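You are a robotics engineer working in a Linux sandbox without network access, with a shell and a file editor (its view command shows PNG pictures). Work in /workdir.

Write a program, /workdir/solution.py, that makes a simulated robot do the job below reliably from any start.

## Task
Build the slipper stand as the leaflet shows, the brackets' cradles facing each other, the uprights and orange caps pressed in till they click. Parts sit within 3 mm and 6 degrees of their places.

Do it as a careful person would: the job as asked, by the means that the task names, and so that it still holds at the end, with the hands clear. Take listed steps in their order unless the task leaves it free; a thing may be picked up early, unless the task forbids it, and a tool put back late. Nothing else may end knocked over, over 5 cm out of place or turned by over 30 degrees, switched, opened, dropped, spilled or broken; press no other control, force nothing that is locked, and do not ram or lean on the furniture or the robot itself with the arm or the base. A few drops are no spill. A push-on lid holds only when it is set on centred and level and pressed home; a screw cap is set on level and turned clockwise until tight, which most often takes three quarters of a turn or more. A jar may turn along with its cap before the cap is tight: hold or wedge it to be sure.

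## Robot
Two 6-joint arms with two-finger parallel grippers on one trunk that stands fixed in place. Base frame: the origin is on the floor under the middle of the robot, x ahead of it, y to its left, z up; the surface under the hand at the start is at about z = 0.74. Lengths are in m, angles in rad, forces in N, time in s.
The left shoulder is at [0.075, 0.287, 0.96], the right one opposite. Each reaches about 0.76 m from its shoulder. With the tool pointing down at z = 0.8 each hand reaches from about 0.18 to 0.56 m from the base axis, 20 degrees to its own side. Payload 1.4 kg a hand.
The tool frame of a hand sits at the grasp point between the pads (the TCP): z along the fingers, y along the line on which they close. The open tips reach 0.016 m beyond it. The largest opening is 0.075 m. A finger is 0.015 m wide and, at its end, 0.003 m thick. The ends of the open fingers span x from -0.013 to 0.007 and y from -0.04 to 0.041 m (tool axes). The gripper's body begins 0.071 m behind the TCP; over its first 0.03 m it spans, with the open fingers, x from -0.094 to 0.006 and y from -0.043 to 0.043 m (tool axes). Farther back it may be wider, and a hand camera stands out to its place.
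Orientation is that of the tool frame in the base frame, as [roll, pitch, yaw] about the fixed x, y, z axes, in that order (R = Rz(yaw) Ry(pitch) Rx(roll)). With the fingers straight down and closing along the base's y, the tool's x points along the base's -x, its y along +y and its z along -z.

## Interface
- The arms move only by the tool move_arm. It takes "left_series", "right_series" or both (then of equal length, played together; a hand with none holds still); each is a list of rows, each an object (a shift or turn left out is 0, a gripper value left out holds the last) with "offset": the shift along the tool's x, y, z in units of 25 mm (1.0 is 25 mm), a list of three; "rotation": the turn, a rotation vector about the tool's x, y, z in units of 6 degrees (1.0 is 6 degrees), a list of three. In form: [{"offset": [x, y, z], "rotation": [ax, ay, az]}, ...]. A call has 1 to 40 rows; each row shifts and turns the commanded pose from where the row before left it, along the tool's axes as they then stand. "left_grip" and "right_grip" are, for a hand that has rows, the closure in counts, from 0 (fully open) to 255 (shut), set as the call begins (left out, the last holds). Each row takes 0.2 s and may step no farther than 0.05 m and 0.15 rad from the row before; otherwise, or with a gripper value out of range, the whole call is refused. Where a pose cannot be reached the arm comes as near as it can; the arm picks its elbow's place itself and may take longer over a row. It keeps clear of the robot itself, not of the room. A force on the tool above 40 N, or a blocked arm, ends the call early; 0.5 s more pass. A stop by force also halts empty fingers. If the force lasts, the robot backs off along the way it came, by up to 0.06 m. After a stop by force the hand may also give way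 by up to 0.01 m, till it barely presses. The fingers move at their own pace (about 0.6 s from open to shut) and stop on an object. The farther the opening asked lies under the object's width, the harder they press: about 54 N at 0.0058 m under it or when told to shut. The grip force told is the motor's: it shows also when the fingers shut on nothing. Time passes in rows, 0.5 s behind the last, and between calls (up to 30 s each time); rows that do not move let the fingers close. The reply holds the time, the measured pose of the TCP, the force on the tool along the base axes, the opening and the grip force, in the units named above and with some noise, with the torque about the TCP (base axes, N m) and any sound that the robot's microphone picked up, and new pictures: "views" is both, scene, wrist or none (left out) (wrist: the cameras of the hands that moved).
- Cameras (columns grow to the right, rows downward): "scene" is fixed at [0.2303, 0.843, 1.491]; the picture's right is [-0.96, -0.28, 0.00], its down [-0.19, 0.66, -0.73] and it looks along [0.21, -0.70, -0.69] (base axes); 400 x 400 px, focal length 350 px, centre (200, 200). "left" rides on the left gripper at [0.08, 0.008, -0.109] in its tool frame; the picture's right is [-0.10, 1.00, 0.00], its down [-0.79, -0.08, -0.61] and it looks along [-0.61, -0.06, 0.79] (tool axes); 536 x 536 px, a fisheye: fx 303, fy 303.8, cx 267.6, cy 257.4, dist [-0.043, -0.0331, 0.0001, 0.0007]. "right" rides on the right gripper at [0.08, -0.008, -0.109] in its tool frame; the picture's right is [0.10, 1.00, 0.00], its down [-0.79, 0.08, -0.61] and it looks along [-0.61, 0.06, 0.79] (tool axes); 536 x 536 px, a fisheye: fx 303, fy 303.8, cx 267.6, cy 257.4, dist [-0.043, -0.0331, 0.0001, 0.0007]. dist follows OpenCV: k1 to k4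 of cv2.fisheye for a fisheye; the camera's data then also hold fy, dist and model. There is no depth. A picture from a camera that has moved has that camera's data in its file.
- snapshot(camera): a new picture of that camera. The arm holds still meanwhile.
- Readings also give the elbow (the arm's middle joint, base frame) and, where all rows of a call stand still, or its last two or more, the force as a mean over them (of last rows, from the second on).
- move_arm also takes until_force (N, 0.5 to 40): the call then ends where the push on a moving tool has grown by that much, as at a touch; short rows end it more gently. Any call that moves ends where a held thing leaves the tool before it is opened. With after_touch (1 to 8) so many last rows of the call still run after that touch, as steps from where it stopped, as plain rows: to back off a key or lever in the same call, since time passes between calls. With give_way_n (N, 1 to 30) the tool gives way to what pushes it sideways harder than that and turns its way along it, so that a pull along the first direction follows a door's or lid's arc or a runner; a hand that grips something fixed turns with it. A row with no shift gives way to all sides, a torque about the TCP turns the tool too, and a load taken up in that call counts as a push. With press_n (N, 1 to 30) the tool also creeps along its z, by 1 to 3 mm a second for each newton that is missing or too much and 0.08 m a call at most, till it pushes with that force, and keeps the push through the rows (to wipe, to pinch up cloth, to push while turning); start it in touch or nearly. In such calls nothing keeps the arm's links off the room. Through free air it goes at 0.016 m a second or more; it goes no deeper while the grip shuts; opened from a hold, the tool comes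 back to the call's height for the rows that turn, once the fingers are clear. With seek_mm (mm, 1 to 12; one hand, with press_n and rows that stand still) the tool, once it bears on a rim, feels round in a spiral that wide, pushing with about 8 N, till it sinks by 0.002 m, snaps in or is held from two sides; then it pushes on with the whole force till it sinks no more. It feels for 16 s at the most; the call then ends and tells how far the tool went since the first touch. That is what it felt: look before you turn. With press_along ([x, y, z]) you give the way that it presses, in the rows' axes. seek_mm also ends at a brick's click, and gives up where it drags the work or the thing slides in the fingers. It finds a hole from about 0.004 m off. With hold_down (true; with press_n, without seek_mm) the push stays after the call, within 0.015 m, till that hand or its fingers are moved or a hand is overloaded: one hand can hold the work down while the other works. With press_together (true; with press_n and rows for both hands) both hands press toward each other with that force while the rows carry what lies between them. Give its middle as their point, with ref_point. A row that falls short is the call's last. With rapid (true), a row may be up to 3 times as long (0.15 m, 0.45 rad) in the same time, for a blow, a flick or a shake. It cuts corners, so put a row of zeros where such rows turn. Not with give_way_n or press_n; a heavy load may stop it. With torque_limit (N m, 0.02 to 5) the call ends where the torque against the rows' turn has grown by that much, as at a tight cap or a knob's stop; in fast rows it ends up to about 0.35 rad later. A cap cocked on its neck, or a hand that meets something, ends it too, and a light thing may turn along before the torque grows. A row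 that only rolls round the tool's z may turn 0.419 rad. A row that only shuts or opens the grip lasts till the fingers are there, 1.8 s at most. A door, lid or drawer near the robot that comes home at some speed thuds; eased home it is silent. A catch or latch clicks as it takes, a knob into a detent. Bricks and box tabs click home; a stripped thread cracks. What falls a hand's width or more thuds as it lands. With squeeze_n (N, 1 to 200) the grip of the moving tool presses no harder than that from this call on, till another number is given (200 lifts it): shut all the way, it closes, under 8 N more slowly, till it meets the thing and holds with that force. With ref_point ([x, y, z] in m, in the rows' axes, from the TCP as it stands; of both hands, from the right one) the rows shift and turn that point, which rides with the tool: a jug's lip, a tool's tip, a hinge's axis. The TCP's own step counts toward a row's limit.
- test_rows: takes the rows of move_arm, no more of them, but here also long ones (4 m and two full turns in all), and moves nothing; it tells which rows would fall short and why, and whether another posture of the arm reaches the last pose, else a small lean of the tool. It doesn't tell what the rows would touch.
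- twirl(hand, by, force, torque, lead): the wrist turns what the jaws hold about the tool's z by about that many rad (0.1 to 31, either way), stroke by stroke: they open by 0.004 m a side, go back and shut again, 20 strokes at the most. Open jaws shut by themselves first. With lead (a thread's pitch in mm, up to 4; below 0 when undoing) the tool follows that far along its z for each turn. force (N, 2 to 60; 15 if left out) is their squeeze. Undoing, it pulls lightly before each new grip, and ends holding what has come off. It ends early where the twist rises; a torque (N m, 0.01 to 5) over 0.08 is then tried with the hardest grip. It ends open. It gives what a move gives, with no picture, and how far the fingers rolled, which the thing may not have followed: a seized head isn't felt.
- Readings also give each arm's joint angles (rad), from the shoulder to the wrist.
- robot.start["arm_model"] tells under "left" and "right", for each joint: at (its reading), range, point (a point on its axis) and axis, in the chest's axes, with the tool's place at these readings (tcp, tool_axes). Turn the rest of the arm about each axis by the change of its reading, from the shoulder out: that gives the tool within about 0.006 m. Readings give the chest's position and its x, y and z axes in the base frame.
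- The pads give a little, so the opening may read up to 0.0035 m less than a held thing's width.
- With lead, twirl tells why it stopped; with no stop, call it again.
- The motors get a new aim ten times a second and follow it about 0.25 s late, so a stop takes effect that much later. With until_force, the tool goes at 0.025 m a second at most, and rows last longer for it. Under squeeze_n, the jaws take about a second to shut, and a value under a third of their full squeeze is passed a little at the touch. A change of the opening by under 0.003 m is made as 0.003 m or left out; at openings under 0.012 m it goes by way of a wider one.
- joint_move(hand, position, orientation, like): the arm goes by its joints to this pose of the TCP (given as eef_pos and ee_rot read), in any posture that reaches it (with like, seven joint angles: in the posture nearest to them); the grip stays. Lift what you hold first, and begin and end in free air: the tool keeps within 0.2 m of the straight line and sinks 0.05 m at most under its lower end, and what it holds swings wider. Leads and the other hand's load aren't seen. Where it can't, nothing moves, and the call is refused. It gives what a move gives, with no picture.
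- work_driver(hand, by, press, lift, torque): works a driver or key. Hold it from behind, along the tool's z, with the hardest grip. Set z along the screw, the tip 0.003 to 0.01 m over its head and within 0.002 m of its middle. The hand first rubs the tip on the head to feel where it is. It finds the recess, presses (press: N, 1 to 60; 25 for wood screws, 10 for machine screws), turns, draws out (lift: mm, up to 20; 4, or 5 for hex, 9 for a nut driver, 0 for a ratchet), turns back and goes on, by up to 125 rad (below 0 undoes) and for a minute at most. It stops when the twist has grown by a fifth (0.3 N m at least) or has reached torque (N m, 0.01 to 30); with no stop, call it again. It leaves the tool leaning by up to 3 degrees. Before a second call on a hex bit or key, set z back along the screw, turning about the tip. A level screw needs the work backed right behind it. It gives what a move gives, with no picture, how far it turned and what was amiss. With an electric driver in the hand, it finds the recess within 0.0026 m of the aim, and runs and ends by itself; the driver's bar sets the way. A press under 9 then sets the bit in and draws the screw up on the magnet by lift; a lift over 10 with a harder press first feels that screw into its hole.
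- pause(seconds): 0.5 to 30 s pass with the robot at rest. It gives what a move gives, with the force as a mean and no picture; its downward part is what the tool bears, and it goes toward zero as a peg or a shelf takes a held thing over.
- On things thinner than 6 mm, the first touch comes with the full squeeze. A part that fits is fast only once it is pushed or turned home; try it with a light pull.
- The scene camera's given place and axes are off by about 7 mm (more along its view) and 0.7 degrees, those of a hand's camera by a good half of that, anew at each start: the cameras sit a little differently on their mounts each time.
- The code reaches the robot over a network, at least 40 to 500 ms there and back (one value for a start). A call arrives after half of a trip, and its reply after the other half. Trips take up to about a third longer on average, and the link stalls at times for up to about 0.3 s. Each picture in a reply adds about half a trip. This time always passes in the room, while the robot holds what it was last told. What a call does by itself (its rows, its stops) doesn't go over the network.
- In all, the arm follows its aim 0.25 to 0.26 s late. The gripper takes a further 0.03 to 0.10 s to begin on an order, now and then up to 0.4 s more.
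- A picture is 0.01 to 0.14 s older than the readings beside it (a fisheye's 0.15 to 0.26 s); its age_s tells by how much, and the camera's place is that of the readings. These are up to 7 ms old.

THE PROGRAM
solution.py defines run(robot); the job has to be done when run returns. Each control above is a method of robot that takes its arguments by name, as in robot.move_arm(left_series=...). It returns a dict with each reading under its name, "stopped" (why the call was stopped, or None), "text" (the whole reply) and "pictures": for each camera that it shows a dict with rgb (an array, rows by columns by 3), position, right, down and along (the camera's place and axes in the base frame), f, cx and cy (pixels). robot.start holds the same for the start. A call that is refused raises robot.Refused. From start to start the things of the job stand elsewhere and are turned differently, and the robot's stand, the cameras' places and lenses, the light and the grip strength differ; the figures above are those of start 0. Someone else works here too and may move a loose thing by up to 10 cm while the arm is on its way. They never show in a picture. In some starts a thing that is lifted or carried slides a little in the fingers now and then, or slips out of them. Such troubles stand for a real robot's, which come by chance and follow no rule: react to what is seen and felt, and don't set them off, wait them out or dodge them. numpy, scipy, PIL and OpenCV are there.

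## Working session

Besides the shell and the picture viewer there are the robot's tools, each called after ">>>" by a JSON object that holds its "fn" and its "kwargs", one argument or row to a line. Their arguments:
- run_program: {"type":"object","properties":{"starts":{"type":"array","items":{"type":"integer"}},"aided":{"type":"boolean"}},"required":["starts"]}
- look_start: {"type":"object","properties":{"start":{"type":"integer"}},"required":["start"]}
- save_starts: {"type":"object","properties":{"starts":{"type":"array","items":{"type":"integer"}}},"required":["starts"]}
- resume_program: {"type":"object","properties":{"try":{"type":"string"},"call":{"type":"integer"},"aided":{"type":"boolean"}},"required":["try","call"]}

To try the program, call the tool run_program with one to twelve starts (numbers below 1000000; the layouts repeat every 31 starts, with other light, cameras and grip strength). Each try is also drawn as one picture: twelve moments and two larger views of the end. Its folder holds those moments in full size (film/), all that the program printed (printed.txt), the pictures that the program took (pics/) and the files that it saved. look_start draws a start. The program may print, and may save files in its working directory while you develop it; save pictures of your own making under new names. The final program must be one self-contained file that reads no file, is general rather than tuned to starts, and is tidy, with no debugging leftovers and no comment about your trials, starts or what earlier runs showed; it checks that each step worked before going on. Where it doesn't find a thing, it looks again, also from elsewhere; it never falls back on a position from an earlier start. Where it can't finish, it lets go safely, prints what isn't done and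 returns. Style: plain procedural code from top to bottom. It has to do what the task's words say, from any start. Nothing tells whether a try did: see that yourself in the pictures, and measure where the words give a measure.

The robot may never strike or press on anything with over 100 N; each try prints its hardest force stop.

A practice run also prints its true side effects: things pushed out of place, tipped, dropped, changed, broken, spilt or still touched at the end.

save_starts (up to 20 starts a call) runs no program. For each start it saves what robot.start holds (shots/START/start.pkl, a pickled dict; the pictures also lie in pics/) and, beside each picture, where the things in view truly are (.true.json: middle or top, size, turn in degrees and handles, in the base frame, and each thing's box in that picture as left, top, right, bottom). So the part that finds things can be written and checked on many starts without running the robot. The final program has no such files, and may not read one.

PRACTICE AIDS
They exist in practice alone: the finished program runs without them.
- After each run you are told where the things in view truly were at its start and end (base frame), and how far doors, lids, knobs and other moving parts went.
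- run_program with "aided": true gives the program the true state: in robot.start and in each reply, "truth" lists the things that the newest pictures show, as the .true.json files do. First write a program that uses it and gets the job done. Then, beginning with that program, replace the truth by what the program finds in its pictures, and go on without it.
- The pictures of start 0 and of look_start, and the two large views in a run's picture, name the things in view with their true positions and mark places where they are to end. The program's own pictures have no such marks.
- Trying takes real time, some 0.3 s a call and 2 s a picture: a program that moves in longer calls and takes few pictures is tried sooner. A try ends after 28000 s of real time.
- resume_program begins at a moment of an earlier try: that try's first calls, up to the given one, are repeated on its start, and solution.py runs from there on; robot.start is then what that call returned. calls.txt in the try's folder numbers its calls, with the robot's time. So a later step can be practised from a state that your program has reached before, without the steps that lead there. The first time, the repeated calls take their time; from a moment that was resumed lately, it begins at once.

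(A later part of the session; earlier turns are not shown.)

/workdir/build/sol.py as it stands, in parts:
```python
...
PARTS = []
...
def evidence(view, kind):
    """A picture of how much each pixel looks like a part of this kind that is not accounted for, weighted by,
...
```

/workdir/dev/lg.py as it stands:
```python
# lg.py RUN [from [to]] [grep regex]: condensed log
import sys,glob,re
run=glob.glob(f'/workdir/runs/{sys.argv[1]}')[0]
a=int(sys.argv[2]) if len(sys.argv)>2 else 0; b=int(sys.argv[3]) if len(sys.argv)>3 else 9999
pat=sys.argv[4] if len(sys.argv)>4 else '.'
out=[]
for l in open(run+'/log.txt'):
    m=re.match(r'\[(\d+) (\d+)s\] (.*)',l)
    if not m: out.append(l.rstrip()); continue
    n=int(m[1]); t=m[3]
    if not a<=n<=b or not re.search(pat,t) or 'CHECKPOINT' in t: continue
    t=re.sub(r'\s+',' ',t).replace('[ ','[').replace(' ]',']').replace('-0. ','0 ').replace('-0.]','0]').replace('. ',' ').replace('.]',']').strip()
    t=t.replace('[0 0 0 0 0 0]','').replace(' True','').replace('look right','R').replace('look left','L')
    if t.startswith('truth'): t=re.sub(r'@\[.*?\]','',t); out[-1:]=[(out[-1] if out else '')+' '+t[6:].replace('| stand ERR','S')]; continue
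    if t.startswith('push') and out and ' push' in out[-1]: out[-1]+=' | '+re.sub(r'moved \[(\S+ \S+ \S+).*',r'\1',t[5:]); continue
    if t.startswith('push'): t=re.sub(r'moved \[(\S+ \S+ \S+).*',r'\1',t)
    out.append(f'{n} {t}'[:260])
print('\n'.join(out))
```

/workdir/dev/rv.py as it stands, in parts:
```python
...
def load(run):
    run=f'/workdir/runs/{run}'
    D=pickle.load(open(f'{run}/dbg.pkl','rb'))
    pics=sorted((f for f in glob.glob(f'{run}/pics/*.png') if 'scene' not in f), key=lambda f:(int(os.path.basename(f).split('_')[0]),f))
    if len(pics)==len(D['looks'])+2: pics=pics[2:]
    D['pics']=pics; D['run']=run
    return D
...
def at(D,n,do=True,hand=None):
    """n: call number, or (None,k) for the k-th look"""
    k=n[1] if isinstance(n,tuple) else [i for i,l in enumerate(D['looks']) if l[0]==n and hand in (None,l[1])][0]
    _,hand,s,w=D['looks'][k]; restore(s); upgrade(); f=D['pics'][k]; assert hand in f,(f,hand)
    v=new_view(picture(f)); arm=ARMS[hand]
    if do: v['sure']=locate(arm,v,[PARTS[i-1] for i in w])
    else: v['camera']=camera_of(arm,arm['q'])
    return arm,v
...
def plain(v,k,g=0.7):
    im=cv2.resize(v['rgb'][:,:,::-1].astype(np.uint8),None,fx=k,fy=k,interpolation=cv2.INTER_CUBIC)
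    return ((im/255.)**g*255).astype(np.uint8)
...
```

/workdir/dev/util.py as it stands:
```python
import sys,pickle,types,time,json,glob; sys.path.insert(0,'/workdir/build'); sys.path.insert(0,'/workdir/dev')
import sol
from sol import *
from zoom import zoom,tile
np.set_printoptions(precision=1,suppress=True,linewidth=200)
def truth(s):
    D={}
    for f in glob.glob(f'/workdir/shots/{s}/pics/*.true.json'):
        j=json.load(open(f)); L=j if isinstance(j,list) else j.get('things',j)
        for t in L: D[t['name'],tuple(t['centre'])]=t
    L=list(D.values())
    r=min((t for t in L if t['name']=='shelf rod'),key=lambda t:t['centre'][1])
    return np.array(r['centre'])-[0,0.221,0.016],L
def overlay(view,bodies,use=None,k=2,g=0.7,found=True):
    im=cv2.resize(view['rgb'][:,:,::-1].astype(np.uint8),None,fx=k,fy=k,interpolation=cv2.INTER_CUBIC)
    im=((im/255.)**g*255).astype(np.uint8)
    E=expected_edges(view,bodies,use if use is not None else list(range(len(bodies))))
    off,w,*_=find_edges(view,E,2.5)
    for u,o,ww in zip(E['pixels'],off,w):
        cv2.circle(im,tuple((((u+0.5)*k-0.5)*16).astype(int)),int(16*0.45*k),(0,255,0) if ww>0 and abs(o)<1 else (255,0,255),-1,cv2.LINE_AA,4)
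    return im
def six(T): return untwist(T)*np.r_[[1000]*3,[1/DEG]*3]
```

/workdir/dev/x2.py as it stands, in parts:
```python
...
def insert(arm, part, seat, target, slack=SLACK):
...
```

>>> {"fn": "run_program", "kwargs": {
  "starts": [15,14,30,29,3,6,7,17,23,25],
  "aided": true
}}

```text
start 15: the program ran to its end; ended at 1227 s after 669 calls; force stops 0; side effects: none; picture: runs/020_start15/film.png
truly, at the start (base frame, m): side bracket middle [0.475, -0.466, 0.752], turned -87.0 degrees; side bracket middle [0.405, -0.264, 0.772], turned 90.0 degrees; shelf rod middle [0.37, 0.231, 0.768], turned 0.0 degrees; shelf rod middle [0.37, 0.286, 0.768], turned 0.0 degrees; shelf rod middle [0.37, 0.341, 0.768], turned 0.0 degrees; shelf rod middle [0.37, 0.396, 0.768], turned 0.0 degrees; upright tube middle [0.405, -0.335, 0.827], turned -90.0 degrees; upright tube middle [0.405, -0.395, 0.827], turned -90.0 degrees; upright tube middle [0.485, -0.335, 0.827], turned -90.0 degrees; upright tube middle [0.485, -0.395, 0.827], turned -90.0 degrees; corner cap middle [0.321, -0.36, 0.764], turned 79.0 degrees; corner cap middle [0.245, -0.275, 0.768], turned -90.0 degrees; corner cap middle [0.256, -0.362, 0.764], turned -79.0 degrees; corner cap middle [0.332, -0.407, 0.764], turned 106.0 degrees; slipper stand bottom middle [0.4, 0.01, 0.775], turned -90.0 degrees; slipper stand board middle [0.37, 0.01, 0.755], turned -90.0 degrees
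truly, at the end (base frame, m): side bracket middle [0.4, 0.16, 0.928], turned -90.0 degrees; side bracket middle [0.399, -0.139, 0.928], turned 90.0 degrees; shelf rod middle [0.379, 0.011, 0.929], turned -90.0 degrees; shelf rod middle [0.463, 0.011, 0.929], turned -90.0 degrees; shelf rod middle [0.337, 0.011, 0.929], turned -90.0 degrees; shelf rod middle [0.421, 0.011, 0.929], turned -90.0 degrees; upright tube middle [0.305, 0.161, 0.853], turned -25.0 degrees; upright tube middle [0.494, -0.14, 0.853], turned -60.0 degrees; upright tube middle [0.304, -0.139, 0.853], turned -85.0 degrees; corner cap middle [0.304, -0.139, 0.95], turned -171.0 degrees; corner cap middle [0.495, 0.161, 0.95], turned -11.0 degrees; corner cap middle [0.494, -0.14, 0.95], turned 36.0 degrees; corner cap middle [0.305, 0.161, 0.95], turned -134.0 degrees; blue football shirt middle [0.566, 0.55, 0.782], its own corners (two of the hem, then the upper outer ends) [[0.502, 0.557, 0.746], [0.581, 0.574, 0.745], [0.594, 0.476, 0.77], [0.511, 0.601, 0.745]], the middle of its top edge [0.659, 0.49, 0.746], 15% lying open; small laundry basket middle [0.565, 0.545, 0.782], turned -90.0 degrees
The stand is built.

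start 14: the program ran to its end; ended at 1670 s after 850 calls; force stops 0; side effects: none; picture: runs/020_start14/film.png
truly, at the start (base frame, m): side bracket middle [0.555, -0.206, 0.772], turned -90.0 degrees; side bracket middle [0.631, -0.268, 0.77], turned 104.0 degrees; shelf rod middle [0.52, 0.231, 0.768], turned 0.0 degrees; shelf rod middle [0.52, 0.286, 0.768], turned 0.0 degrees; shelf rod middle [0.52, 0.341, 0.768], turned 0.0 degrees; shelf rod middle [0.52, 0.396, 0.768], turned 0.0 degrees; upright tube middle [0.555, -0.335, 0.827], turned -90.0 degrees; upright tube middle [0.555, -0.395, 0.827], turned -90.0 degrees; upright tube middle [0.635, -0.335, 0.827], turned -90.0 degrees; upright tube middle [0.635, -0.395, 0.827], turned -90.0 degrees; corner cap middle [0.458, -0.375, 0.764], turned 164.0 degrees; corner cap middle [0.457, -0.32, 0.764], turned 29.0 degrees; corner cap middle [0.405, -0.362, 0.764], turned -11.0 degrees; corner cap middle [0.453, -0.506, 0.751], turned -82.0 degrees
truly, at the end (base frame, m): side bracket middle [0.546, 0.154, 0.928], turned -92.0 degrees; side bracket middle [0.537, -0.145, 0.928], turned 88.0 degrees; shelf rod middle [0.479, 0.008, 0.929], turned -92.0 degrees; shelf rod middle [0.605, 0.004, 0.929], turned -92.0 degrees; shelf rod middle [0.563, 0.005, 0.929], turned -92.0 degrees; shelf rod middle [0.521, 0.007, 0.929], turned -92.0 degrees; upright tube middle [0.64, 0.152, 0.853], turned -23.0 degrees; upright tube middle [0.45, 0.158, 0.853], turned -32.0 degrees; upright tube middle [0.632, -0.148, 0.853], turned -69.0 degrees; upright tube middle [0.442, -0.142, 0.853], turned -54.0 degrees; corner cap middle [0.632, -0.148, 0.95], turned -165.0 degrees; corner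 cap middle [0.641, 0.152, 0.95], turned 86.0 degrees; corner cap middle [0.442, -0.143, 0.95], turned 168.0 degrees; corner cap middle [0.451, 0.158, 0.95], turned -112.0 degrees
The stand is built.

start 30: the program ran to its end; ended at 1366 s after 764 calls; force stops 0; side effects: none; picture: runs/020_start30/film.png
truly, at the start (base frame, m): side bracket middle [0.505, -0.255, 0.772], turned -90.0 degrees; side bracket middle [0.581, -0.313, 0.77], turned 85.0 degrees; shelf rod middle [0.47, 0.181, 0.768], turned 0.0 degrees; shelf rod middle [0.47, 0.236, 0.768], turned 0.0 degrees; shelf rod middle [0.47, 0.291, 0.768], turned 0.0 degrees; shelf rod middle [0.47, 0.346, 0.768], turned 0.0 degrees; upright tube middle [0.505, -0.385, 0.827], turned -90.0 degrees; upright tube middle [0.505, -0.445, 0.827], turned -90.0 degrees; upright tube middle [0.585, -0.385, 0.827], turned -90.0 degrees; upright tube middle [0.585, -0.445, 0.827], turned -90.0 degrees; corner cap middle [0.358, -0.422, 0.764], turned 47.0 degrees; corner cap middle [0.345, -0.325, 0.768], turned -90.0 degrees; corner cap middle [0.417, -0.335, 0.764], turned 60.0 degrees; corner cap middle [0.44, -0.387, 0.764], turned -112.0 degrees; slipper stand bottom middle [0.5, -0.04, 0.775], turned -90.0 degrees; slipper stand board middle [0.47, -0.04, 0.755], turned -90.0 degrees
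truly, at the end (base frame, m): side bracket middle [0.499, 0.11, 0.928], turned -89.0 degrees; side bracket middle [0.502, -0.19, 0.928], turned 91.0 degrees; shelf rod middle [0.437, -0.039, 0.929], turned -89.0 degrees; shelf rod middle [0.521, -0.039, 0.929], turned -89.0 degrees; shelf rod middle [0.563, -0.038, 0.929], turned -89.0 degrees; shelf rod middle [0.48, -0.039, 0.929], turned -89.0 degrees; upright tube middle [0.594, 0.111, 0.853], turned -43.0 degrees; upright tube middle [0.404, 0.109, 0.853], turned -33.0 degrees; upright tube middle [0.597, -0.189, 0.853], turned -70.0 degrees; upright tube middle [0.407, -0.191, 0.853], turned -66.0 degrees; corner cap middle [0.358, -0.422, 0.764], turned 47.0 degrees; corner cap middle [0.345, -0.325, 0.768], turned -90.0 degrees; corner cap middle [0.417, -0.335, 0.764], turned 60.0 degrees; corner cap middle [0.44, -0.387, 0.764], turned -112.0 degrees; slipper stand bottom middle [0.5, -0.04, 0.775], turned -89.0 degrees; slipper stand board middle [0.47, -0.04, 0.755], turned -90.0 degrees
too long at rod

start 29: the program ran to its end; ended at 1236 s after 633 calls; force stops 0; side effects: none; picture: runs/020_start29/film.png
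truly, at the start (base frame, m): side bracket middle [0.455, -0.056, 0.772], turned -90.0 degrees; side bracket middle [0.455, -0.114, 0.772], turned 90.0 degrees; shelf rod middle [0.42, 0.381, 0.768], turned 0.0 degrees; shelf rod middle [0.42, 0.436, 0.768], turned 0.0 degrees; shelf rod middle [0.42, 0.491, 0.768], turned 0.0 degrees; shelf rod middle [0.42, 0.546, 0.768], turned 0.0 degrees; upright tube middle [0.455, -0.185, 0.827], turned -90.0 degrees; upright tube middle [0.455, -0.245, 0.827], turned -90.0 degrees; upright tube middle [0.535, -0.185, 0.827], turned -90.0 degrees; upright tube middle [0.535, -0.245, 0.827], turned -90.0 degrees; corner cap middle [0.353, -0.178, 0.764], turned -24.0 degrees; corner cap middle [0.295, -0.125, 0.768], turned -90.0 degrees; corner cap middle [0.383, -0.233, 0.764], turned 141.0 degrees; corner cap middle [0.487, -0.244, 0.764], turned 179.0 degrees; stiff brush middle [0.171, -0.798, 0.802], turned 79.0 degrees; slipper stand bottom middle [0.45, 0.16, 0.775], turned -90.0 degrees
truly, at the end (base frame, m): side bracket middle [0.45, 0.308, 0.928], turned -90.0 degrees; side bracket middle [0.447, 0.01, 0.928], turned 90.0 degrees; shelf rod middle [0.386, 0.16, 0.929], turned -90.0 degrees; shelf rod middle [0.511, 0.159, 0.929], turned -90.0 degrees; shelf rod middle [0.47, 0.159, 0.929], turned -90.0 degrees; shelf rod middle [0.428, 0.16, 0.929], turned -90.0 degrees; upright tube middle [0.354, 0.309, 0.853], turned -57.0 degrees; upright tube middle [0.352, 0.009, 0.853], turned -60.0 degrees; upright tube middle [0.542, 0.008, 0.853], turned -67.0 degrees; corner cap middle [0.355, 0.309, 0.95], turned 41.0 degrees; corner cap middle [0.545, 0.308, 0.95], turned -32.0 degrees; corner cap middle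 [0.352, 0.01, 0.95], turned 171.0 degrees; corner cap middle [0.542, 0.008, 0.95], turned -146.0 degrees; slipper stand bottom middle [0.448, 0.159, 0.775], turned -90.0 degrees; slipper stand board middle [0.42, 0.16, 0.755], turned -90.0 degrees
The stand is built.

start 3: the program ran to its end; ended at 614 s after 236 calls; force stops 0; side effects: none; picture: runs/020_start3/film.png
truly, at the start (base frame, m): side bracket middle [0.505, -0.106, 0.772], turned -90.0 degrees; side bracket middle [0.586, -0.165, 0.77], turned 92.0 degrees; shelf rod middle [0.47, 0.331, 0.768], turned 0.0 degrees; shelf rod middle [0.47, 0.386, 0.768], turned 0.0 degrees; shelf rod middle [0.47, 0.441, 0.768], turned 0.0 degrees; shelf rod middle [0.47, 0.496, 0.768], turned 0.0 degrees; upright tube middle [0.505, -0.235, 0.827], turned -90.0 degrees; upright tube middle [0.505, -0.295, 0.827], turned -90.0 degrees; upright tube middle [0.585, -0.235, 0.827], turned -90.0 degrees; upright tube middle [0.585, -0.295, 0.827], turned -90.0 degrees; corner cap middle [0.452, -0.205, 0.764], turned 76.0 degrees; corner cap middle [0.402, -0.147, 0.764], turned 57.0 degrees; corner cap middle [0.444, -0.31, 0.764], turned 150.0 degrees; corner cap middle [0.354, -0.319, 0.764], turned 76.0 degrees; slipper stand bottom middle [0.5, 0.11, 0.775], turned -90.0 degrees; slipper stand board middle [0.47, 0.11, 0.755], turned -90.0 degrees
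truly, at the end (base frame, m): side bracket middle [0.505, -0.106, 0.772], turned -90.0 degrees; side bracket middle [0.587, -0.165, 0.77], turned 92.0 degrees; shelf rod middle [0.47, 0.331, 0.768], turned 0.0 degrees; shelf rod middle [0.47, 0.386, 0.768], turned 0.0 degrees; shelf rod middle [0.47, 0.441, 0.768], turned 0.0 degrees; shelf rod middle [0.47, 0.496, 0.768], turned 0.0 degrees; upright tube middle [0.599, 0.26, 0.853], turned -46.0 degrees; upright tube middle [0.5, -0.368, 0.754], turned 17.0 degrees; upright tube middle [0.595, -0.04, 0.853], turned -72.0 degrees; upright tube middle [0.409, 0.263, 0.853], turned -42.0 degrees; corner cap middle [0.452, -0.205, 0.764], turned 76.0 degrees; corner cap middle [0.402, -0.147, 0.764], turned 57.0 degrees; corner cap middle [0.444, -0.31, 0.764], turned 150.0 degrees; corner cap middle [0.354, -0.319, 0.764], turned 76.0 degrees
Not done: 1 of the tubes are not in their places.
Not done: 2 of the brackets are not in their places.
Not done: 4 of the rods are not in their places.
Not done: 4 of the caps are not in their places.

start 6: the program ran to its end; ended at 1094 s after 614 calls; force stops 0; side effects: none; picture: runs/020_start6/film.png
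truly, at the start (base frame, m): side bracket middle [0.455, -0.156, 0.772], turned -90.0 degrees; side bracket middle [0.422, -0.369, 0.769], turned -1.0 degrees; shelf rod middle [0.42, 0.281, 0.768], turned 0.0 degrees; shelf rod middle [0.42, 0.336, 0.768], turned 0.0 degrees; shelf rod middle [0.42, 0.391, 0.768], turned 0.0 degrees; shelf rod middle [0.42, 0.446, 0.768], turned 0.0 degrees; upright tube middle [0.455, -0.285, 0.827], turned -90.0 degrees; upright tube middle [0.455, -0.345, 0.827], turned -90.0 degrees; upright tube middle [0.535, -0.285, 0.827], turned -90.0 degrees; upright tube middle [0.535, -0.345, 0.827], turned -90.0 degrees; corner cap middle [0.37, -0.299, 0.764], turned -3.0 degrees; corner cap middle [0.37, -0.2, 0.764], turned 77.0 degrees; corner cap middle [0.296, -0.264, 0.764], turned 40.0 degrees; corner cap middle [0.533, -0.233, 0.764], turned 87.0 degrees; slipper stand bottom middle [0.45, 0.06, 0.775], turned -90.0 degrees; slipper stand board middle [0.42, 0.06, 0.755], turned -90.0 degrees
truly, at the end (base frame, m): side bracket middle [0.45, 0.212, 0.928], turned -90.0 degrees; side bracket middle [0.451, -0.087, 0.928], turned 90.0 degrees; shelf rod middle [0.388, 0.063, 0.929], turned -90.0 degrees; shelf rod middle [0.513, 0.064, 0.929], turned -90.0 degrees; shelf rod middle [0.471, 0.063, 0.929], turned -90.0 degrees; shelf rod middle [0.429, 0.063, 0.929], turned -90.0 degrees; upright tube middle [0.545, 0.212, 0.853], turned -41.0 degrees; upright tube middle [0.355, 0.212, 0.853], turned -20.0 degrees; upright tube middle [0.546, -0.087, 0.853], turned -70.0 degrees; upright tube middle [0.356, -0.088, 0.853], turned -51.0 degrees; corner cap middle [0.356, -0.088, 0.95], turned 22.0 degrees; corner cap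 middle [0.545, 0.213, 0.95], turned 119.0 degrees; corner cap middle [0.355, 0.212, 0.95], turned 107.0 degrees; corner cap middle [0.546, -0.087, 0.95], turned 108.0 degrees
The stand is built.

start 7: the program ran to its end; ended at 1184 s after 576 calls; force stops 0; side effects: none; picture: runs/020_start7/film.png
truly, at the start (base frame, m): side bracket middle [0.455, -0.206, 0.772], turned -90.0 degrees; side bracket middle [0.521, -0.273, 0.77], turned -93.0 degrees; shelf rod middle [0.42, 0.231, 0.768], turned 0.0 degrees; shelf rod middle [0.42, 0.286, 0.768], turned 0.0 degrees; shelf rod middle [0.42, 0.341, 0.768], turned 0.0 degrees; shelf rod middle [0.42, 0.396, 0.768], turned 0.0 degrees; upright tube middle [0.455, -0.335, 0.827], turned -90.0 degrees; upright tube middle [0.455, -0.395, 0.827], turned -90.0 degrees; upright tube middle [0.535, -0.335, 0.827], turned -90.0 degrees; upright tube middle [0.535, -0.395, 0.827], turned -90.0 degrees; corner cap middle [0.298, -0.301, 0.764], turned 91.0 degrees; corner cap middle [0.411, -0.341, 0.764], turned -3.0 degrees; corner cap middle [0.34, -0.295, 0.764], turned -132.0 degrees; corner cap middle [0.359, -0.412, 0.764], turned -95.0 degrees; slipper stand bottom middle [0.45, 0.01, 0.775], turned -90.0 degrees; slipper stand board middle [0.42, 0.01, 0.755], turned -90.0 degrees
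truly, at the end (base frame, m): side bracket middle [0.447, 0.162, 0.928], turned -90.0 degrees; side bracket middle [0.447, -0.138, 0.928], turned 90.0 degrees; shelf rod middle [0.468, 0.013, 0.929], turned -90.0 degrees; shelf rod middle [0.511, 0.013, 0.929], turned -90.0 degrees; shelf rod middle [0.426, 0.013, 0.929], turned -90.0 degrees; shelf rod middle [0.4, 0.46, 0.746], turned -1.0 degrees; upright tube middle [0.542, 0.162, 0.853], turned -23.0 degrees; upright tube middle [0.543, -0.138, 0.853], turned -70.0 degrees; upright tube middle [0.352, 0.161, 0.853], turned -22.0 degrees; upright tube middle [0.353, -0.139, 0.853], turned 107.0 degrees; corner cap middle [0.298, -0.301, 0.764], turned 91.0 degrees; corner cap middle [0.411, -0.341, 0.764], turned -3.0 degrees; corner cap middle [0.34, -0.295, 0.764], turned -132.0 degrees; corner cap middle [0.359, -0.412, 0.764], turned -95.0 degrees
Not done: 1 of the rods are not in their places.
Not done: 4 of the caps are not in their places.

start 17: the program ran to its end; ended at 946 s after 425 calls; force stops 0; side effects: none; picture: runs/020_start17/film.png
truly, at the start (base frame, m): side bracket middle [0.405, -0.205, 0.772], turned -90.0 degrees; side bracket middle [0.495, -0.245, 0.77], turned 89.0 degrees; shelf rod middle [0.37, 0.231, 0.768], turned 0.0 degrees; shelf rod middle [0.37, 0.286, 0.768], turned 0.0 degrees; shelf rod middle [0.37, 0.341, 0.768], turned 0.0 degrees; shelf rod middle [0.37, 0.396, 0.768], turned 0.0 degrees; upright tube middle [0.405, -0.335, 0.827], turned -90.0 degrees; upright tube middle [0.405, -0.395, 0.827], turned -90.0 degrees; upright tube middle [0.485, -0.335, 0.827], turned -90.0 degrees; upright tube middle [0.485, -0.395, 0.827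], turned -90.0 degrees; corner cap middle [0.352, -0.32, 0.764], turned 64.0 degrees; corner cap middle [0.319, -0.405, 0.764], turned 32.0 degrees; corner cap middle [0.285, -0.343, 0.764], turned 169.0 degrees; corner cap middle [0.446, -0.339, 0.764], turned 87.0 degrees; slipper stand bottom middle [0.4, 0.01, 0.775], turned -90.0 degrees; slipper stand board middle [0.37, 0.01, 0.755], turned -90.0 degrees
truly, at the end (base frame, m): side bracket middle [0.426, -0.206, 0.772], turned -89.0 degrees; side bracket middle [0.494, -0.247, 0.77], turned 88.0 degrees; shelf rod middle [0.37, 0.231, 0.768], turned 0.0 degrees; shelf rod middle [0.37, 0.286, 0.768], turned 0.0 degrees; shelf rod middle [0.37, 0.341, 0.768], turned 0.0 degrees; shelf rod middle [0.37, 0.396, 0.768], turned 0.0 degrees; upright tube middle [0.496, 0.161, 0.853], turned -29.0 degrees; upright tube middle [0.494, -0.139, 0.853], turned 107.0 degrees; upright tube middle [0.306, 0.162, 0.853], turned -20.0 degrees; upright tube middle [0.337, -0.299, 0.758], turned -173.0 degrees; corner cap middle [0.274, -0.321, 0.764], turned 138.0 degrees; corner cap middle [0.291, -0.404, 0.764], turned 91.0 degrees; corner cap middle [0.277, -0.344, 0.764], turned 177.0 degrees; corner cap middle [0.445, -0.339, 0.764], turned 87.0 degrees; blue football shirt middle [0.566, 0.55, 0.782], its own corners (two of the hem, then the upper outer ends) [[0.502, 0.558, 0.746], [0.581, 0.574, 0.745], [0.594, 0.477, 0.77], [0.51, 0.601, 0.745]], the middle of its top edge [0.658, 0.49, 0.746], 15% lying open; small laundry basket middle [0.565, 0.545, 0.782], turned -90.0 degrees
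Not done: 1 of the tubes are not in their places.
Not done: 2 of the brackets are not in their places.
Not done: 4 of the rods are not in their places.
Not done: 4 of the caps are not in their places.

start 23: the program ran to its end; ended at 1284 s after 755 calls; force stops 0; side effects: none; picture: runs/020_start23/film.png
truly, at the start (base frame, m): side bracket middle [0.535, -0.196, 0.772], turned -94.0 degrees; side bracket middle [0.505, -0.264, 0.772], turned 90.0 degrees; shelf rod middle [0.47, 0.231, 0.768], turned 0.0 degrees; shelf rod middle [0.47, 0.286, 0.768], turned 0.0 degrees; shelf rod middle [0.47, 0.341, 0.768], turned 0.0 degrees; shelf rod middle [0.47, 0.396, 0.768], turned 0.0 degrees; upright tube middle [0.505, -0.335, 0.827], turned -90.0 degrees; upright tube middle [0.505, -0.395, 0.827], turned -90.0 degrees; upright tube middle [0.585, -0.335, 0.827], turned -90.0 degrees; upright tube middle [0.585, -0.395, 0.827], turned -90.0 degrees; corner cap middle [0.391, -0.422, 0.764], turned 130.0 degrees; corner cap middle [0.428, -0.338, 0.764], turned -7.0 degrees; corner cap middle [0.547, -0.374, 0.764], turned -174.0 degrees; corner cap middle [0.446, -0.381, 0.764], turned 45.0 degrees
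truly, at the end (base frame, m): side bracket middle [0.499, 0.158, 0.928], turned -90.0 degrees; side bracket middle [0.5, -0.142, 0.928], turned 90.0 degrees; shelf rod middle [0.437, 0.009, 0.929], turned -90.0 degrees; shelf rod middle [0.562, 0.009, 0.929], turned -90.0 degrees; shelf rod middle [0.521, 0.009, 0.929], turned -90.0 degrees; shelf rod middle [0.479, 0.009, 0.929], turned -90.0 degrees; upright tube middle [0.594, 0.158, 0.853], turned -45.0 degrees; upright tube middle [0.404, 0.157, 0.853], turned -26.0 degrees; upright tube middle [0.595, -0.142, 0.853], turned -63.0 degrees; upright tube middle [0.405, -0.143, 0.853], turned -48.0 degrees; corner cap middle [0.594, 0.159, 0.95], turned -85.0 degrees; corner cap middle [0.404, 0.158, 0.95], turned 69.0 degrees; corner cap middle [0.405, -0.143, 0.95], turned 89.0 degrees; corner cap middle [0.595, -0.142, 0.95], turned 70.0 degrees
The stand is built.

start 25: the program ran to its end; ended at 1268 s after 583 calls; force stops 0; side effects: none; picture: runs/020_start25/film.png
truly, at the start (base frame, m): side bracket middle [0.388, -0.092, 0.772], turned 91.0 degrees; side bracket middle [0.405, -0.164, 0.772], turned 90.0 degrees; shelf rod middle [0.37, 0.331, 0.768], turned 0.0 degrees; shelf rod middle [0.37, 0.386, 0.768], turned 0.0 degrees; shelf rod middle [0.37, 0.441, 0.768], turned 0.0 degrees; shelf rod middle [0.37, 0.496, 0.768], turned 0.0 degrees; upright tube middle [0.405, -0.235, 0.827], turned -90.0 degrees; upright tube middle [0.405, -0.295, 0.827], turned -90.0 degrees; upright tube middle [0.485, -0.235, 0.827], turned -90.0 degrees; upright tube middle [0.485, -0.295, 0.827], turned -90.0 degrees; corner cap middle [0.312, -0.291, 0.764], turned -118.0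 degrees; corner cap middle [0.249, -0.142, 0.764], turned 64.0 degrees; corner cap middle [0.343, -0.213, 0.764], turned -5.0 degrees; corner cap middle [0.299, -0.235, 0.764], turned -170.0 degrees; slipper stand bottom middle [0.4, 0.11, 0.775], turned -90.0 degrees; slipper stand board middle [0.37, 0.11, 0.755], turned -90.0 degrees
truly, at the end (base frame, m): side bracket middle [0.399, 0.259, 0.928], turned -90.0 degrees; side bracket middle [0.4, -0.04, 0.928], turned 90.0 degrees; shelf rod middle [0.336, 0.11, 0.929], turned -90.0 degrees; shelf rod middle [0.462, 0.11, 0.929], turned -90.0 degrees; shelf rod middle [0.42, 0.11, 0.929], turned -90.0 degrees; shelf rod middle [0.378, 0.11, 0.929], turned -90.0 degrees; upright tube middle [0.493, 0.26, 0.853], turned -37.0 degrees; upright tube middle [0.494, -0.04, 0.853], turned -22.0 degrees; upright tube middle [0.303, 0.259, 0.853], turned -8.0 degrees; upright tube middle [0.304, -0.041, 0.853], turned -61.0 degrees; corner cap middle [0.495, -0.04, 0.95], turned -153.0 degrees; corner cap middle [0.494, 0.26, 0.95], turned 149.0 degrees; corner cap middle [0.304, 0.259, 0.95], turned 62.0 degrees; corner cap middle [0.305, -0.041, 0.95], turned 168.0 degrees; slipper stand bottom middle [0.399, 0.109, 0.775], turned -90.0 degrees; slipper stand board middle [0.37, 0.11, 0.755], turned -90.0 degrees
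The stand is built.
```

```bash
cd /workdir; python dev/lg.py 020_start30 300 9999 'PLAN|MOVED|SURVEY|INSPECT|LOST|SEARCH|TEXT|SHOVE|PICK ' | cut -c1-210 | tail -50
```

```text
302 SEARCH
302 PLAN bracket10 right cost 27.1 grasp [-95 -5 50 -110 -110 -30] to [-127 -61 0 0 0 -109] cpu 3
306 INSPECT bracket10 [([37, -217, 2, 0, 0, 10, 0, 10, 0], 73.4)] ERR[-1 -1.3 1.9]@[38 -216 20] y-90.0 t0
306 PLAN bracket10 right cost 27.1 grasp [-95 -5 50 -110 -110 -30] to [-127 -61 0 0 0 -109] cpu 3
319 PICK w 0.0214
334 MOVED bracket10 fresh
334 PLAN bracket10 left cost 13.4 grasp [-27 -2 19 0 160 0] to [27 149 156 0 0 1] final cpu 0
351 PICK w 0.0214
376 MOVED bracket10 fresh
382 SURVEY bracket bracket10 137/185 bracket11 124/132 bracket10 0/0 bracket11 142/161
382 PLAN rod8 left cost 11.0 grasp [-4 0 -80 0 90 0] to [93 0 177 83 40 -38] final cpu 1
396 PICK w 0.0105
414 MOVED rod8 fresh
414 PLAN rod7 left cost 10.8 grasp [-4 0 -60 0 90 0] to [51 1 177 83 40 -38] final cpu 1
426 PICK w 0.0105
446 MOVED rod7
446 PLAN rod7 right cost 9.7 grasp [-4 1 100 116 -21 116] to [51 0 177 83 40 -38] final cpu 1
452 INSPECT rod7 [([59, 2, 182, 1, -10, 0, 10, 1, 0], 50.9)] ERR[-0.3 1.1 4.7]@[59 1 177] y-86.0 t30
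452 PLAN rod7 left cost 9.7 grasp [-3 -2 -101 -21 78 25] to [51 0 177 69 70 -69] final cpu 1
465 PICK w 0.0105
486 MOVED rod7
486 PLAN rod7 right cost 9.7 grasp [-3 -2 100 -110 -30 -110] to [51 0 177 64 77 -76] final cpu 1
492 INSPECT rod7 [([50, -3, 173, 0, -10, 0, 10, 0, -1], 31.7)] ERR[-1.8 -0.4 -11.7]@[52 -3 185] y-89.0 t14
492 PLAN rod7 right cost 9.6 grasp [-3 -2 100 -110 -30 -110] to [51 0 177 64 77 -76] final cpu 1
494 PICK False w 0.0275
494 MOVED rod7
494 PLAN rod7 left cost 9.7 grasp [-3 -2 -101 -21 78 25] to [51 0 177 69 70 -69] final cpu 1
498 INSPECT rod7 [([53, -6, 177, 0, -10, 0, 10, 0, 0], 62.3)] ERR[1.3 -0.8 -11.6]@[52 -3 185] y-89.0 t14
498 PLAN rod7 left cost 9.7 grasp [-3 -2 -101 -21 78 25] to [51 0 177 69 70 -69] final cpu 1
502 PICK False w 0.0296
502 MOVED rod7
502 PLAN rod9 left cost 14.5 grasp [-4 0 -80 0 90 0] to [51 0 177 83 39 -39] final cpu 1
514 PICK w 0.0105
665 MOVED rod9 fresh
665 PLAN rod7 right cost 16.5 grasp [-4 -1 100 -116 -21 -116] to [51 1 177 73 62 -61] final cpu 1
671 INSPECT rod7 [([54, -2, 185, 0, -10, 1, 10, 0, 0], 92.7)] ERR[0.1 1.1 -0.3]@[54 -3 185] y-88.0 t12
671 PLAN rod7 right cost 13.1 grasp [-4 -1 100 -116 -21 -116] to [51 0 177 73 62 -61] final cpu 1
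682 PICK w 0.0105
702 MOVED rod7 fresh
702 PLAN rod9 left cost 10.4 grasp [-4 0 -80 0 90 0] to [9 -1 177 81 47 -46] final cpu 0
717 PICK w 0.0105
735 MOVED rod9 fresh
735 PLAN rod6 left cost 11.1 grasp [-4 1 -60 8 90 -8] to [-33 0 177 83 39 -39] final cpu 0
744 PICK w 0.0105
764 MOVED rod6 fresh
```

```bash
cd /workdir && for s in 3 17 7; do echo == $s; python dev/lg.py 020_start$s 0 9999 'TEST|PLAN|MOVED|SURVEY|INSPECT|LOST|SEARCH|SHOVE|PICK_OUT' | awk '/TEST/{f=1} f' | cut -c1-190 | awk '!(/PICK_OUT.*None/ && n++>3)' | head -28; done
```

```text
== 3
74 TEST DROP tube3
74 LOST tube3
74 MOVED tube3
78 PICK_OUT 2 cpu 1 tube3 None;
81 PICK_OUT 3 cpu 2 tube3 [-75, -152, 103, 0, 0, 10, -8, -6, 0];
81 SEARCH
81 PLAN tube3 left cost 11.3 grasp [1 0 33 175 15 -31] to [-62 152 101 0 0 160] final cpu 1
85 LOST tube3
85 PICK_OUT 2 cpu 1 tube3 None;
85 INSPECT tube3 [([35, -405, 75, -10, 0, 0, 0, 10, 0], 0)]
89 PICK_OUT 2 cpu 1 tube3 None;
91 PICK_OUT 3 cpu 2 tube3 None;
93 PICK_OUT 3 cpu 2 tube3 [-214, -390, -6, 0, -10, 0, 10, 0, 0];
93 SEARCH
93 PLAN tube5 right cost 14.4 grasp [-2 0 2 -11 130 5] to [-61 152 101 0 0 49] final cpu 1
131 MOVED tube5 clicked fresh
131 PLAN tube4 right cost 12.3 grasp [-2 0 17 -12 140 4] to [125 -150 101 0 0 19] final cpu 0
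167 MOVED tube4 clicked fresh
167 PLAN tube3 left cost inf grasp [0 0 -63 0 0 0] to [-214 -390 -6 71 72 -70] cpu 8
171 LOST tube3
171 INSPECT tube3 [([115, -405, 75, -10, 0, 0, 0, 10, 0], 0)]
201 SEARCH False
234 SEARCH False
== 17
152 TEST DROP tube5
152 LOST tube5
152 MOVED tube5
156 PICK_OUT 2 cpu 1 tube5 None;
158 PICK_OUT 3 cpu 2 tube5 [-193, -309, 14, 1, 10, 1, -10, 1, 0];
158 SEARCH
158 PLAN tube5 left cost inf grasp [0 0 -63 0 0 0] to [-193 -309 14 -60 66 68] cpu 7
162 INSPECT tube5 [([-211, -314, 9, 0, -10, -1, 10, -1, 1], 64.4)] ERR[-164.3 58.4 2]@[-47 -372 7] y2.0 t90
162 PLAN tube5 left cost inf grasp [0 0 -63 0 0 0] to [-211 -314 9 80 68 -63] cpu 7
162 SHOVE tube5 left cost inf [-205 -322 19 -109 94 45] [-14.2 -42.7 0]
162 PLAN tube5 left cost inf grasp [0 0 -63 0 0 0] to [-211 -314 9 80 68 -63] cpu 7
166 INSPECT tube5 [([-219, -303, 9, 0, -10, -1, 10, 0, 0], 19.8)] ERR[-172.3 69.1 1.9]@[-47 -372 7] y2.0 t90
166 PLAN tube5 left cost inf grasp [0 0 -63 0 0 0] to [-219 -303 9 74 75 -69] cpu 6
166 SHOVE tube5 left cost inf [-232 -289 23 130 90 -36] [34.7 -28.6 0]
166 PLAN tube5 left cost inf grasp [0 0 -63 0 0 0] to [-219 -303 9 74 75 -69] cpu 7
170 LOST tube5
170 PICK_OUT 2 cpu 1 tube5 None;
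170 INSPECT tube5 [([115, -405, 75, -10, 0, 0, 0, 10, 0], 0)]
174 PICK_OUT 2 cpu 1 tube5 None;
176 PICK_OUT 3 cpu 2 tube5 [-47, -373, 7, 0, -10, 0, 10, 0, -1];
176 SEARCH
176 PLAN tube5 left cost inf grasp [0 0 -63 0 0 0] to [-47 -373 7 64 72 -74] cpu 7
180 INSPECT tube5 [([-48, -374, 7, 0, 10, 0, -10, 0, -1], 53.7), ([-48, -372, 8, 0, -10, 0, 10, 0, 1], 30.5)] ERR[-0.6 -1.6 0.3]@[-47 -372 7] y2.0 t90
180 PLAN tube5 left cost inf grasp [0 0 -63 0 0 0] to [-48 -374 7 -72 65 68] cpu 7
180 SHOVE tube5 right cost 42.9 [-59 -446 20 105 144 -3] [38.5 23.4 0]
196 PLAN tube5 left cost inf grasp [0 0 -63 0 0 0] to [-28 -361 7 -72 65 68] cpu 6
200 INSPECT tube5 [([-39, -365, 9, -4, 9, 0, -9, -4, 1], 68.7), ([-39, -364, 9, 4, -9, 0, 9, 4, 0], 45.2)] ERR[-0.2 -0.5 3.3]@[-39 -364 6] y25.0 t90
200 PLAN tube5 left cost inf grasp [0 0 -63 0 0 0] to [-39 -365 9 -83 59 92] cpu 7
== 7
412 TEST DROP rod9
412 LOST rod9
412 MOVED rod9
416 PICK_OUT 2 cpu 1 rod9 [119, 448, 4, 10, 1, 0, -1, 10, 1];
416 SEARCH
416 PLAN rod6 left cost 11.1 grasp [-4 1 -60 8 90 -8] to [48 2 177 84 39 -39] final cpu 1
445 MOVED rod6 fresh
445 PLAN rod8 left cost 13.8 grasp [-4 1 -80 8 90 -8] to [6 2 177 81 47 -47] final cpu 0
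450 INSPECT rod8 [([2, 331, 17, 10, 0, 0, 0, 10, 0], 127.5)] ERR[0.4 0.7 1.4]@[2 330 16] y0.0 t11
450 PLAN rod8 left cost 13.5 grasp [-4 0 -81 0 80 0] to [6 2 177 78 54 -54] final cpu 0
480 MOVED rod8 fresh
480 PLAN rod9 left cost inf grasp [0 0 -104 0 0 0] to [119 448 4 -2 91 7] cpu 2
484 INSPECT rod9 [([99, 446, 5, 10, 1, 0, -1, 10, 0], 21.6)] ERR[116.6 13.2 -1.2]@[-18 433 6] y6.0 t79
484 PLAN rod9 left cost inf grasp [0 0 -104 0 0 0] to [99 446 5 -6 91 3] cpu 2
484 SHOVE rod9 left cost 50.0 [-37 419 21 -29 140 10] [-37.1 25.5 0]
497 PLAN rod9 left cost inf grasp [0 0 -104 0 0 0] to [80 460 5 -6 91 4] cpu 2
502 LOST rod9
502 PICK_OUT 2 cpu 0 rod9 None;
502 INSPECT rod9 [([-36, 2, 177, 0, 0, 10, 10, 0, 0], 0)]
506 PICK_OUT 2 cpu 0 rod9 None;
508 PICK_OUT 3 cpu 1 rod9 None;
510 PICK_OUT 3 cpu 1 rod9 None;
535 SEARCH False
572 SEARCH False
```

```bash
cd /workdir && cat dev/insp.py dev/bench_br.py; python - <<'EOF'
import sys; sys.path.insert(0,'/workdir/dev')
from rv import *
np.set_printoptions(precision=0,suppress=True,linewidth=200)
for run,kind,n0 in (('020_start3','tube',74),('020_start17','tube',152),('020_start7','rod',412)):
    D=load(run); last=None; print(run,[l[0] for l in D['looks'] if l[0]>n0][:60])
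    for c in D['calls']:
        if c[0]>n0 and 'truth' in c[2]:
            for t in c[2]['truth']:
                if kind in t['name'] and t['centre'][2]<0.7625:
                    s=str((np.array(t['centre'])-D['board'])*1000)+str((t['yaw'],t['tilt'],t['foot_top_z']))
                    if s!=last: print('  ',c[0],s); last=s
EOF
```

```text
# insp.py RUN part n n [n..] : identify a part from these looks, from the pose it had at the first, and by pick_out
import sys; sys.path.insert(0,'/workdir/dev')
from rv import *
D=load(sys.argv[1]); num=int(sys.argv[2])
for g in sys.argv[3:]:
    ns=[int(n) for n in g.split(',')]; views=[]; T=None
    for n in ns:
        arm,v=at(D,n); views.append(v); T=PARTS[num-1]['pose'] if T is None else T
    p=PARTS[num-1]; p['pose']=None; t=time.process_time()
    if T is not None:
        identify(p,line_of(p['kind'],T),views); print(g,'from',six_(T),str(DEBUG[-1][:3]).replace('np.float64',''),'%.0fs'%(time.process_time()-t))
    else:
        DEBUG.clear(); pick_out(views); print(g,'search',None if p['pose'] is None else six_(p['pose']),str([d[:2] for d in DEBUG if d[0][1]>0]).replace('np.float64',''),'%.0fs'%(time.process_time()-t))
# bench_br.py crease RUNGLOB...: margins of bracket identification in all inspections
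import sys,re; sys.path.insert(0,'/workdir/dev')
from rv import *
if sys.argv[1]!='-': CREASE[0]=float(sys.argv[1])
for run in sorted(r for g in sys.argv[2:] for r in glob.glob('/workdir/runs/'+g)):
    run=os.path.basename(run); D=load(run); ns=[l[0] for l in D['looks']]; out=[]
    for l in open(D['run']+'/log.txt'):
        m=re.match(r'\[(\d+) .*INSPECT bracket(\d+) \[\(\[(.*?)\].*@\[(.*?)\] y(\S+) t(\d+)',l)
        if not m or len(out)>7: continue
        n,num=int(m[1]),int(m[2]); k=max(i for i,x in enumerate(ns) if x<=n); views=[]
        for j in (k-1,k): arm,v=at(D,(None,j)); views.append(v)
        p=PARTS[num-1]; T=p['pose']
        if T is None: continue
        p['pose']=None; identify(p,line_of('bracket',T),views); R=DEBUG[-1]
        want=np.array(eval(m[3]))[3:]; t=int(m[6])
        if run=='018_start15' and t==90: want=np.array([0,-10,0,0,0,10])
        ok=[np.abs(np.array(r[0][3:])-want)[:3 if t==180 else 6].max()<4 for r in R]
        good=max([r[1] for r,o in zip(R,ok) if o],default=0); bad=max([r[1]*(0.6 if r[0][5]<-7 else 1) for r,o in zip(R,ok) if not o],default=0)
        out.append('t%d %.0f/%.0f%s'%(t,good,bad,'!'*bool(bad>good)))
    print(run,*out,sep=' | ')
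020_start3 [76, 78, 81, 83, 85, 87, 89, 91, 93, 95, 97, 104, 106, 109, 111, 131, 134, 136, 140, 142, 144, 146, 167, 169, 171, 173, 175, 177, 179, 181, 183, 185, 187, 190, 192, 194, 196, 198, 201, 204, 206, 208, 210, 213, 215, 217, 219, 223, 225, 227, 229, 232, 234]
   77 [  30. -478.    2.](17.0, 96, [0.737, 0.771])
020_start17 [154, 156, 158, 160, 162, 164, 166, 168, 170, 172, 174, 176, 178, 180, 183, 185, 198, 200, 203, 205, 217, 219, 222, 224, 239, 241, 244, 246, 256, 258, 261, 263, 276, 278, 281, 283, 298, 300, 303, 305, 318, 320, 323, 325, 338, 340, 343, 345, 358, 360, 363, 365, 379, 381, 384, 386, 399, 401, 403, 405]
   153 [ -47. -372.    7.](2.0, 90, [0.752, 0.766])
   189 [ -48. -372.    6.](3.0, 90, [0.751, 0.766])
   190 [ -47. -370.    6.](8.0, 90, [0.751, 0.766])
   191 [ -47. -369.    6.](14.0, 90, [0.751, 0.766])
   192 [ -44. -368.    6.](20.0, 90, [0.751, 0.766])
   193 [ -43. -367.    6.](21.0, 90, [0.751, 0.766])
   194 [ -40. -365.    7.](23.0, 90, [0.751, 0.766])
   195 [ -40. -365.    6.](24.0, 90, [0.751, 0.766])
   196 [ -39. -364.    6.](25.0, 90, [0.751, 0.766])
   212 [ -45. -349.    7.](25.0, 90, [0.751, 0.766])
   213 [ -53. -332.    6.](26.0, 90, [0.751, 0.766])
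   214 [ -54. -329.    6.](26.0, 90, [0.751, 0.766])
   230 [ -55. -326.    6.](26.0, 90, [0.751, 0.766])
   231 [ -58. -320.    6.](26.0, 90, [0.751, 0.766])
   232 [ -61. -315.    6.](26.0, 90, [0.751, 0.766])
   233 [ -63. -313.    6.](24.0, 90, [0.751, 0.766])
   234 [ -64. -312.    6.](22.0, 90, [0.751, 0.766])
   235 [ -64. -310.    6.](15.0, 90, [0.751, 0.766])
   236 [ -65. -310.    6.](13.0, 90, [0.751, 0.766])
   249 [ -65. -309.    6.](13.0, 90, [0.751, 0.766])
   250 [ -66. -304.    6.](9.0, 90, [0.751, 0.766])
   251 [ -67. -301.    6.](7.0, 90, [0.751, 0.766])
   252 [ -68. -301.    6.](4.0, 90, [0.751, 0.766])
   253 [ -69. -300.    6.](3.0, 90, [0.751, 0.766])
   254 [ -69. -299.    6.](3.0, 90, [0.751, 0.766])
   266 [ -69. -300.    7.](3.0, 90, [0.751, 0.766])
   267 [ -65. -300.    6.](3.0, 90, [0.751, 0.766])
   268 [ -62. -300.    6.](3.0, 90, [0.749, 0.768])
   269 [ -55. -301.    6.](2.0, 90, [0.751, 0.766])
   270 [ -53. -301.    7.](-178.0, 90, [0.751, 0.766])
   271 [ -51. -302.    7.](-177.0, 90, [0.75, 0.767])
   272 [ -41. -302.    7.](-177.0, 90, [0.751, 0.766])
   273 [ -41. -302.    7.](-176.0, 90, [0.752, 0.765])
   274 [ -43. -303.    7.](-176.0, 90, [0.75, 0.767])
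   288 [ -54. -303.    7.](4.0, 90, [0.75, 0.767])
   289 [ -69. -304.    7.](4.0, 90, [0.75, 0.768])
   293 [ -78. -305.    7.](-176.0, 90, [0.75, 0.767])
   294 [ -80. -306.    7.](-176.0, 90, [0.749, 0.768])
   295 [ -79. -306.    6.](-176.0, 90, [0.749, 0.768])
   309 [ -74. -304.    6.](-177.0, 90, [0.749, 0.768])
   310 [ -66. -304.    7.](-178.0, 90, [0.752, 0.766])
   311 [ -56. -304.    7.](2.0, 90, [0.751, 0.766])
   312 [ -51. -304.    6.](2.0, 90, [0.749, 0.768])
   313 [ -47. -304.    7.](2.0, 90, [0.75, 0.767])
   314 [ -43. -303.    7.](-178.0, 90, [0.75, 0.767])
   315 [ -42. -303.    7.](-178.0, 90, [0.75, 0.768])
   329 [ -43. -303.    7.](-179.0, 90, [0.75, 0.767])
   330 [ -49. -304.    7.](1.0, 90, [0.75, 0.767])
   331 [ -62. -304.    7.](1.0, 90, [0.749, 0.768])
   332 [ -63. -304.    7.](1.0, 90, [0.749, 0.768])
   333 [ -64. -304.    6.](1.0, 90, [0.749, 0.768])
   334 [ -70. -305.    7.](-180.0, 90, [0.75, 0.767])
   335 [ -72. -305.    6.](-180.0, 90, [0.749, 0.768])
   348 [ -70. -305.    6.](179.0, 90, [0.749, 0.768])
   349 [ -66. -305.    6.](177.0, 90, [0.749, 0.768])
   350 [ -63. -305.    6.](176.0, 90, [0.749, 0.768])
   351 [ -59. -306.    7.](174.0, 90, [0.75, 0.767])
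   352 [ -55. -307.    6.](171.0, 90, [0.749, 0.768])
   353 [ -52. -307.    6.](170.0, 90, [0.749, 0.768])
   354 [ -45. -309.    7.](167.0, 90, [0.75, 0.767])
   355 [ -44. -310.    7.](166.0, 90, [0.75, 0.767])
   356 [ -29. -313.    7.](-14.0, 90, [0.75, 0.767])
   370 [ -36. -312.    7.](-14.0, 90, [0.749, 0.768])
   371 [ -38. -311.    7.](-14.0, 90, [0.75, 0.767])
   372 [ -44. -310.    7.](166.0, 90, [0.75, 0.767])
   373 [ -50. -308.    7.](166.0, 90, [0.751, 0.767])
   374 [ -57. -307.    7.](166.0, 90, [0.749, 0.768])
   389 [ -56. -307.    6.](167.0, 90, [0.749, 0.768])
   390 [ -50. -308.    7.](168.0, 90, [0.749, 0.768])
   391 [ -51. -308.    7.](-2.0, 90, [0.75, 0.768])
   392 [ -51. -309.    6.](6.0, 90, [0.751, 0.766])
   393 [ -52. -310.    6.](6.0, 90, [0.751, 0.766])
   395 [ -53. -310.    7.](7.0, 90, [0.751, 0.766])
   396 [ -56. -311.    7.](7.0, 90, [0.75, 0.767])
   397 [ -64. -312.    7.](7.0, 90, [0.751, 0.766])
   413 [ -58. -311.    7.](7.0, 90, [0.749, 0.768])
   414 [ -54. -311.    7.](7.0, 90, [0.751, 0.766])
   415 [ -43. -310.    7.](7.0, 90, [0.752, 0.765])
   417 [ -35. -309.    7.](-173.0, 90, [0.75, 0.768])
   418 [ -33. -309.    7.](-173.0, 90, [0.751, 0.766])
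   419 [ -34. -309.    6.](-173.0, 90, [0.751, 0.766])
   420 [ -33. -309.    6.](-173.0, 90, [0.751, 0.766])
020_start7 [414, 416, 418, 420, 425, 427, 429, 431, 439, 445, 448, 450, 452, 454, 459, 461, 463, 465, 474, 480, 482, 484, 488, 490, 500, 502, 504, 506, 508, 510, 512, 514, 517, 519, 523, 526, 529, 531, 533, 535, 539, 541, 543, 546, 548, 550, 553, 555, 560, 563, 566, 568, 570, 572]
   413 [-18. 433.   6.](6.0, 79, [0.751, 0.765])
   492 [-18. 434.   6.](6.0, 79, [0.751, 0.765])
   493 [-20. 440.   6.](2.0, 66, [0.75, 0.766])
   494 [-20. 450.  -6.](-1.0, 67, [0.738, 0.754])
```

```bash
cd /workdir && cat > dev/_t.py <<'EOF'
import sys; sys.path.insert(0,'/workdir/dev')
from rv import *
ims=[]
for run,kind,ns in (('020_start3','tube',(76,78,91)),('020_start7','rod',(414,482,484)),):
    D=load(run); row=[];row2=[]
    for n in ns:
        arm,v=at(D,n)
        for p in PARTS:
            if p['kind']==kind and p['losses']: p['pose']=None
        row.append(plain(v,1,1.0)); e=evidence(v,kind); row2.append((np.dstack([0.3*(1-e[...,1]),e[...,0],e[...,0]])*255).astype(np.uint8))
    ims+=[np.hstack(row),np.hstack(row2)]
cv2.imwrite('/workdir/v/a.png',cv2.resize(np.vstack(ims),None,fx=0.8,fy=0.8,interpolation=cv2.INTER_AREA))
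EOF
python dev/_t.py
```

```text
(no output)
```

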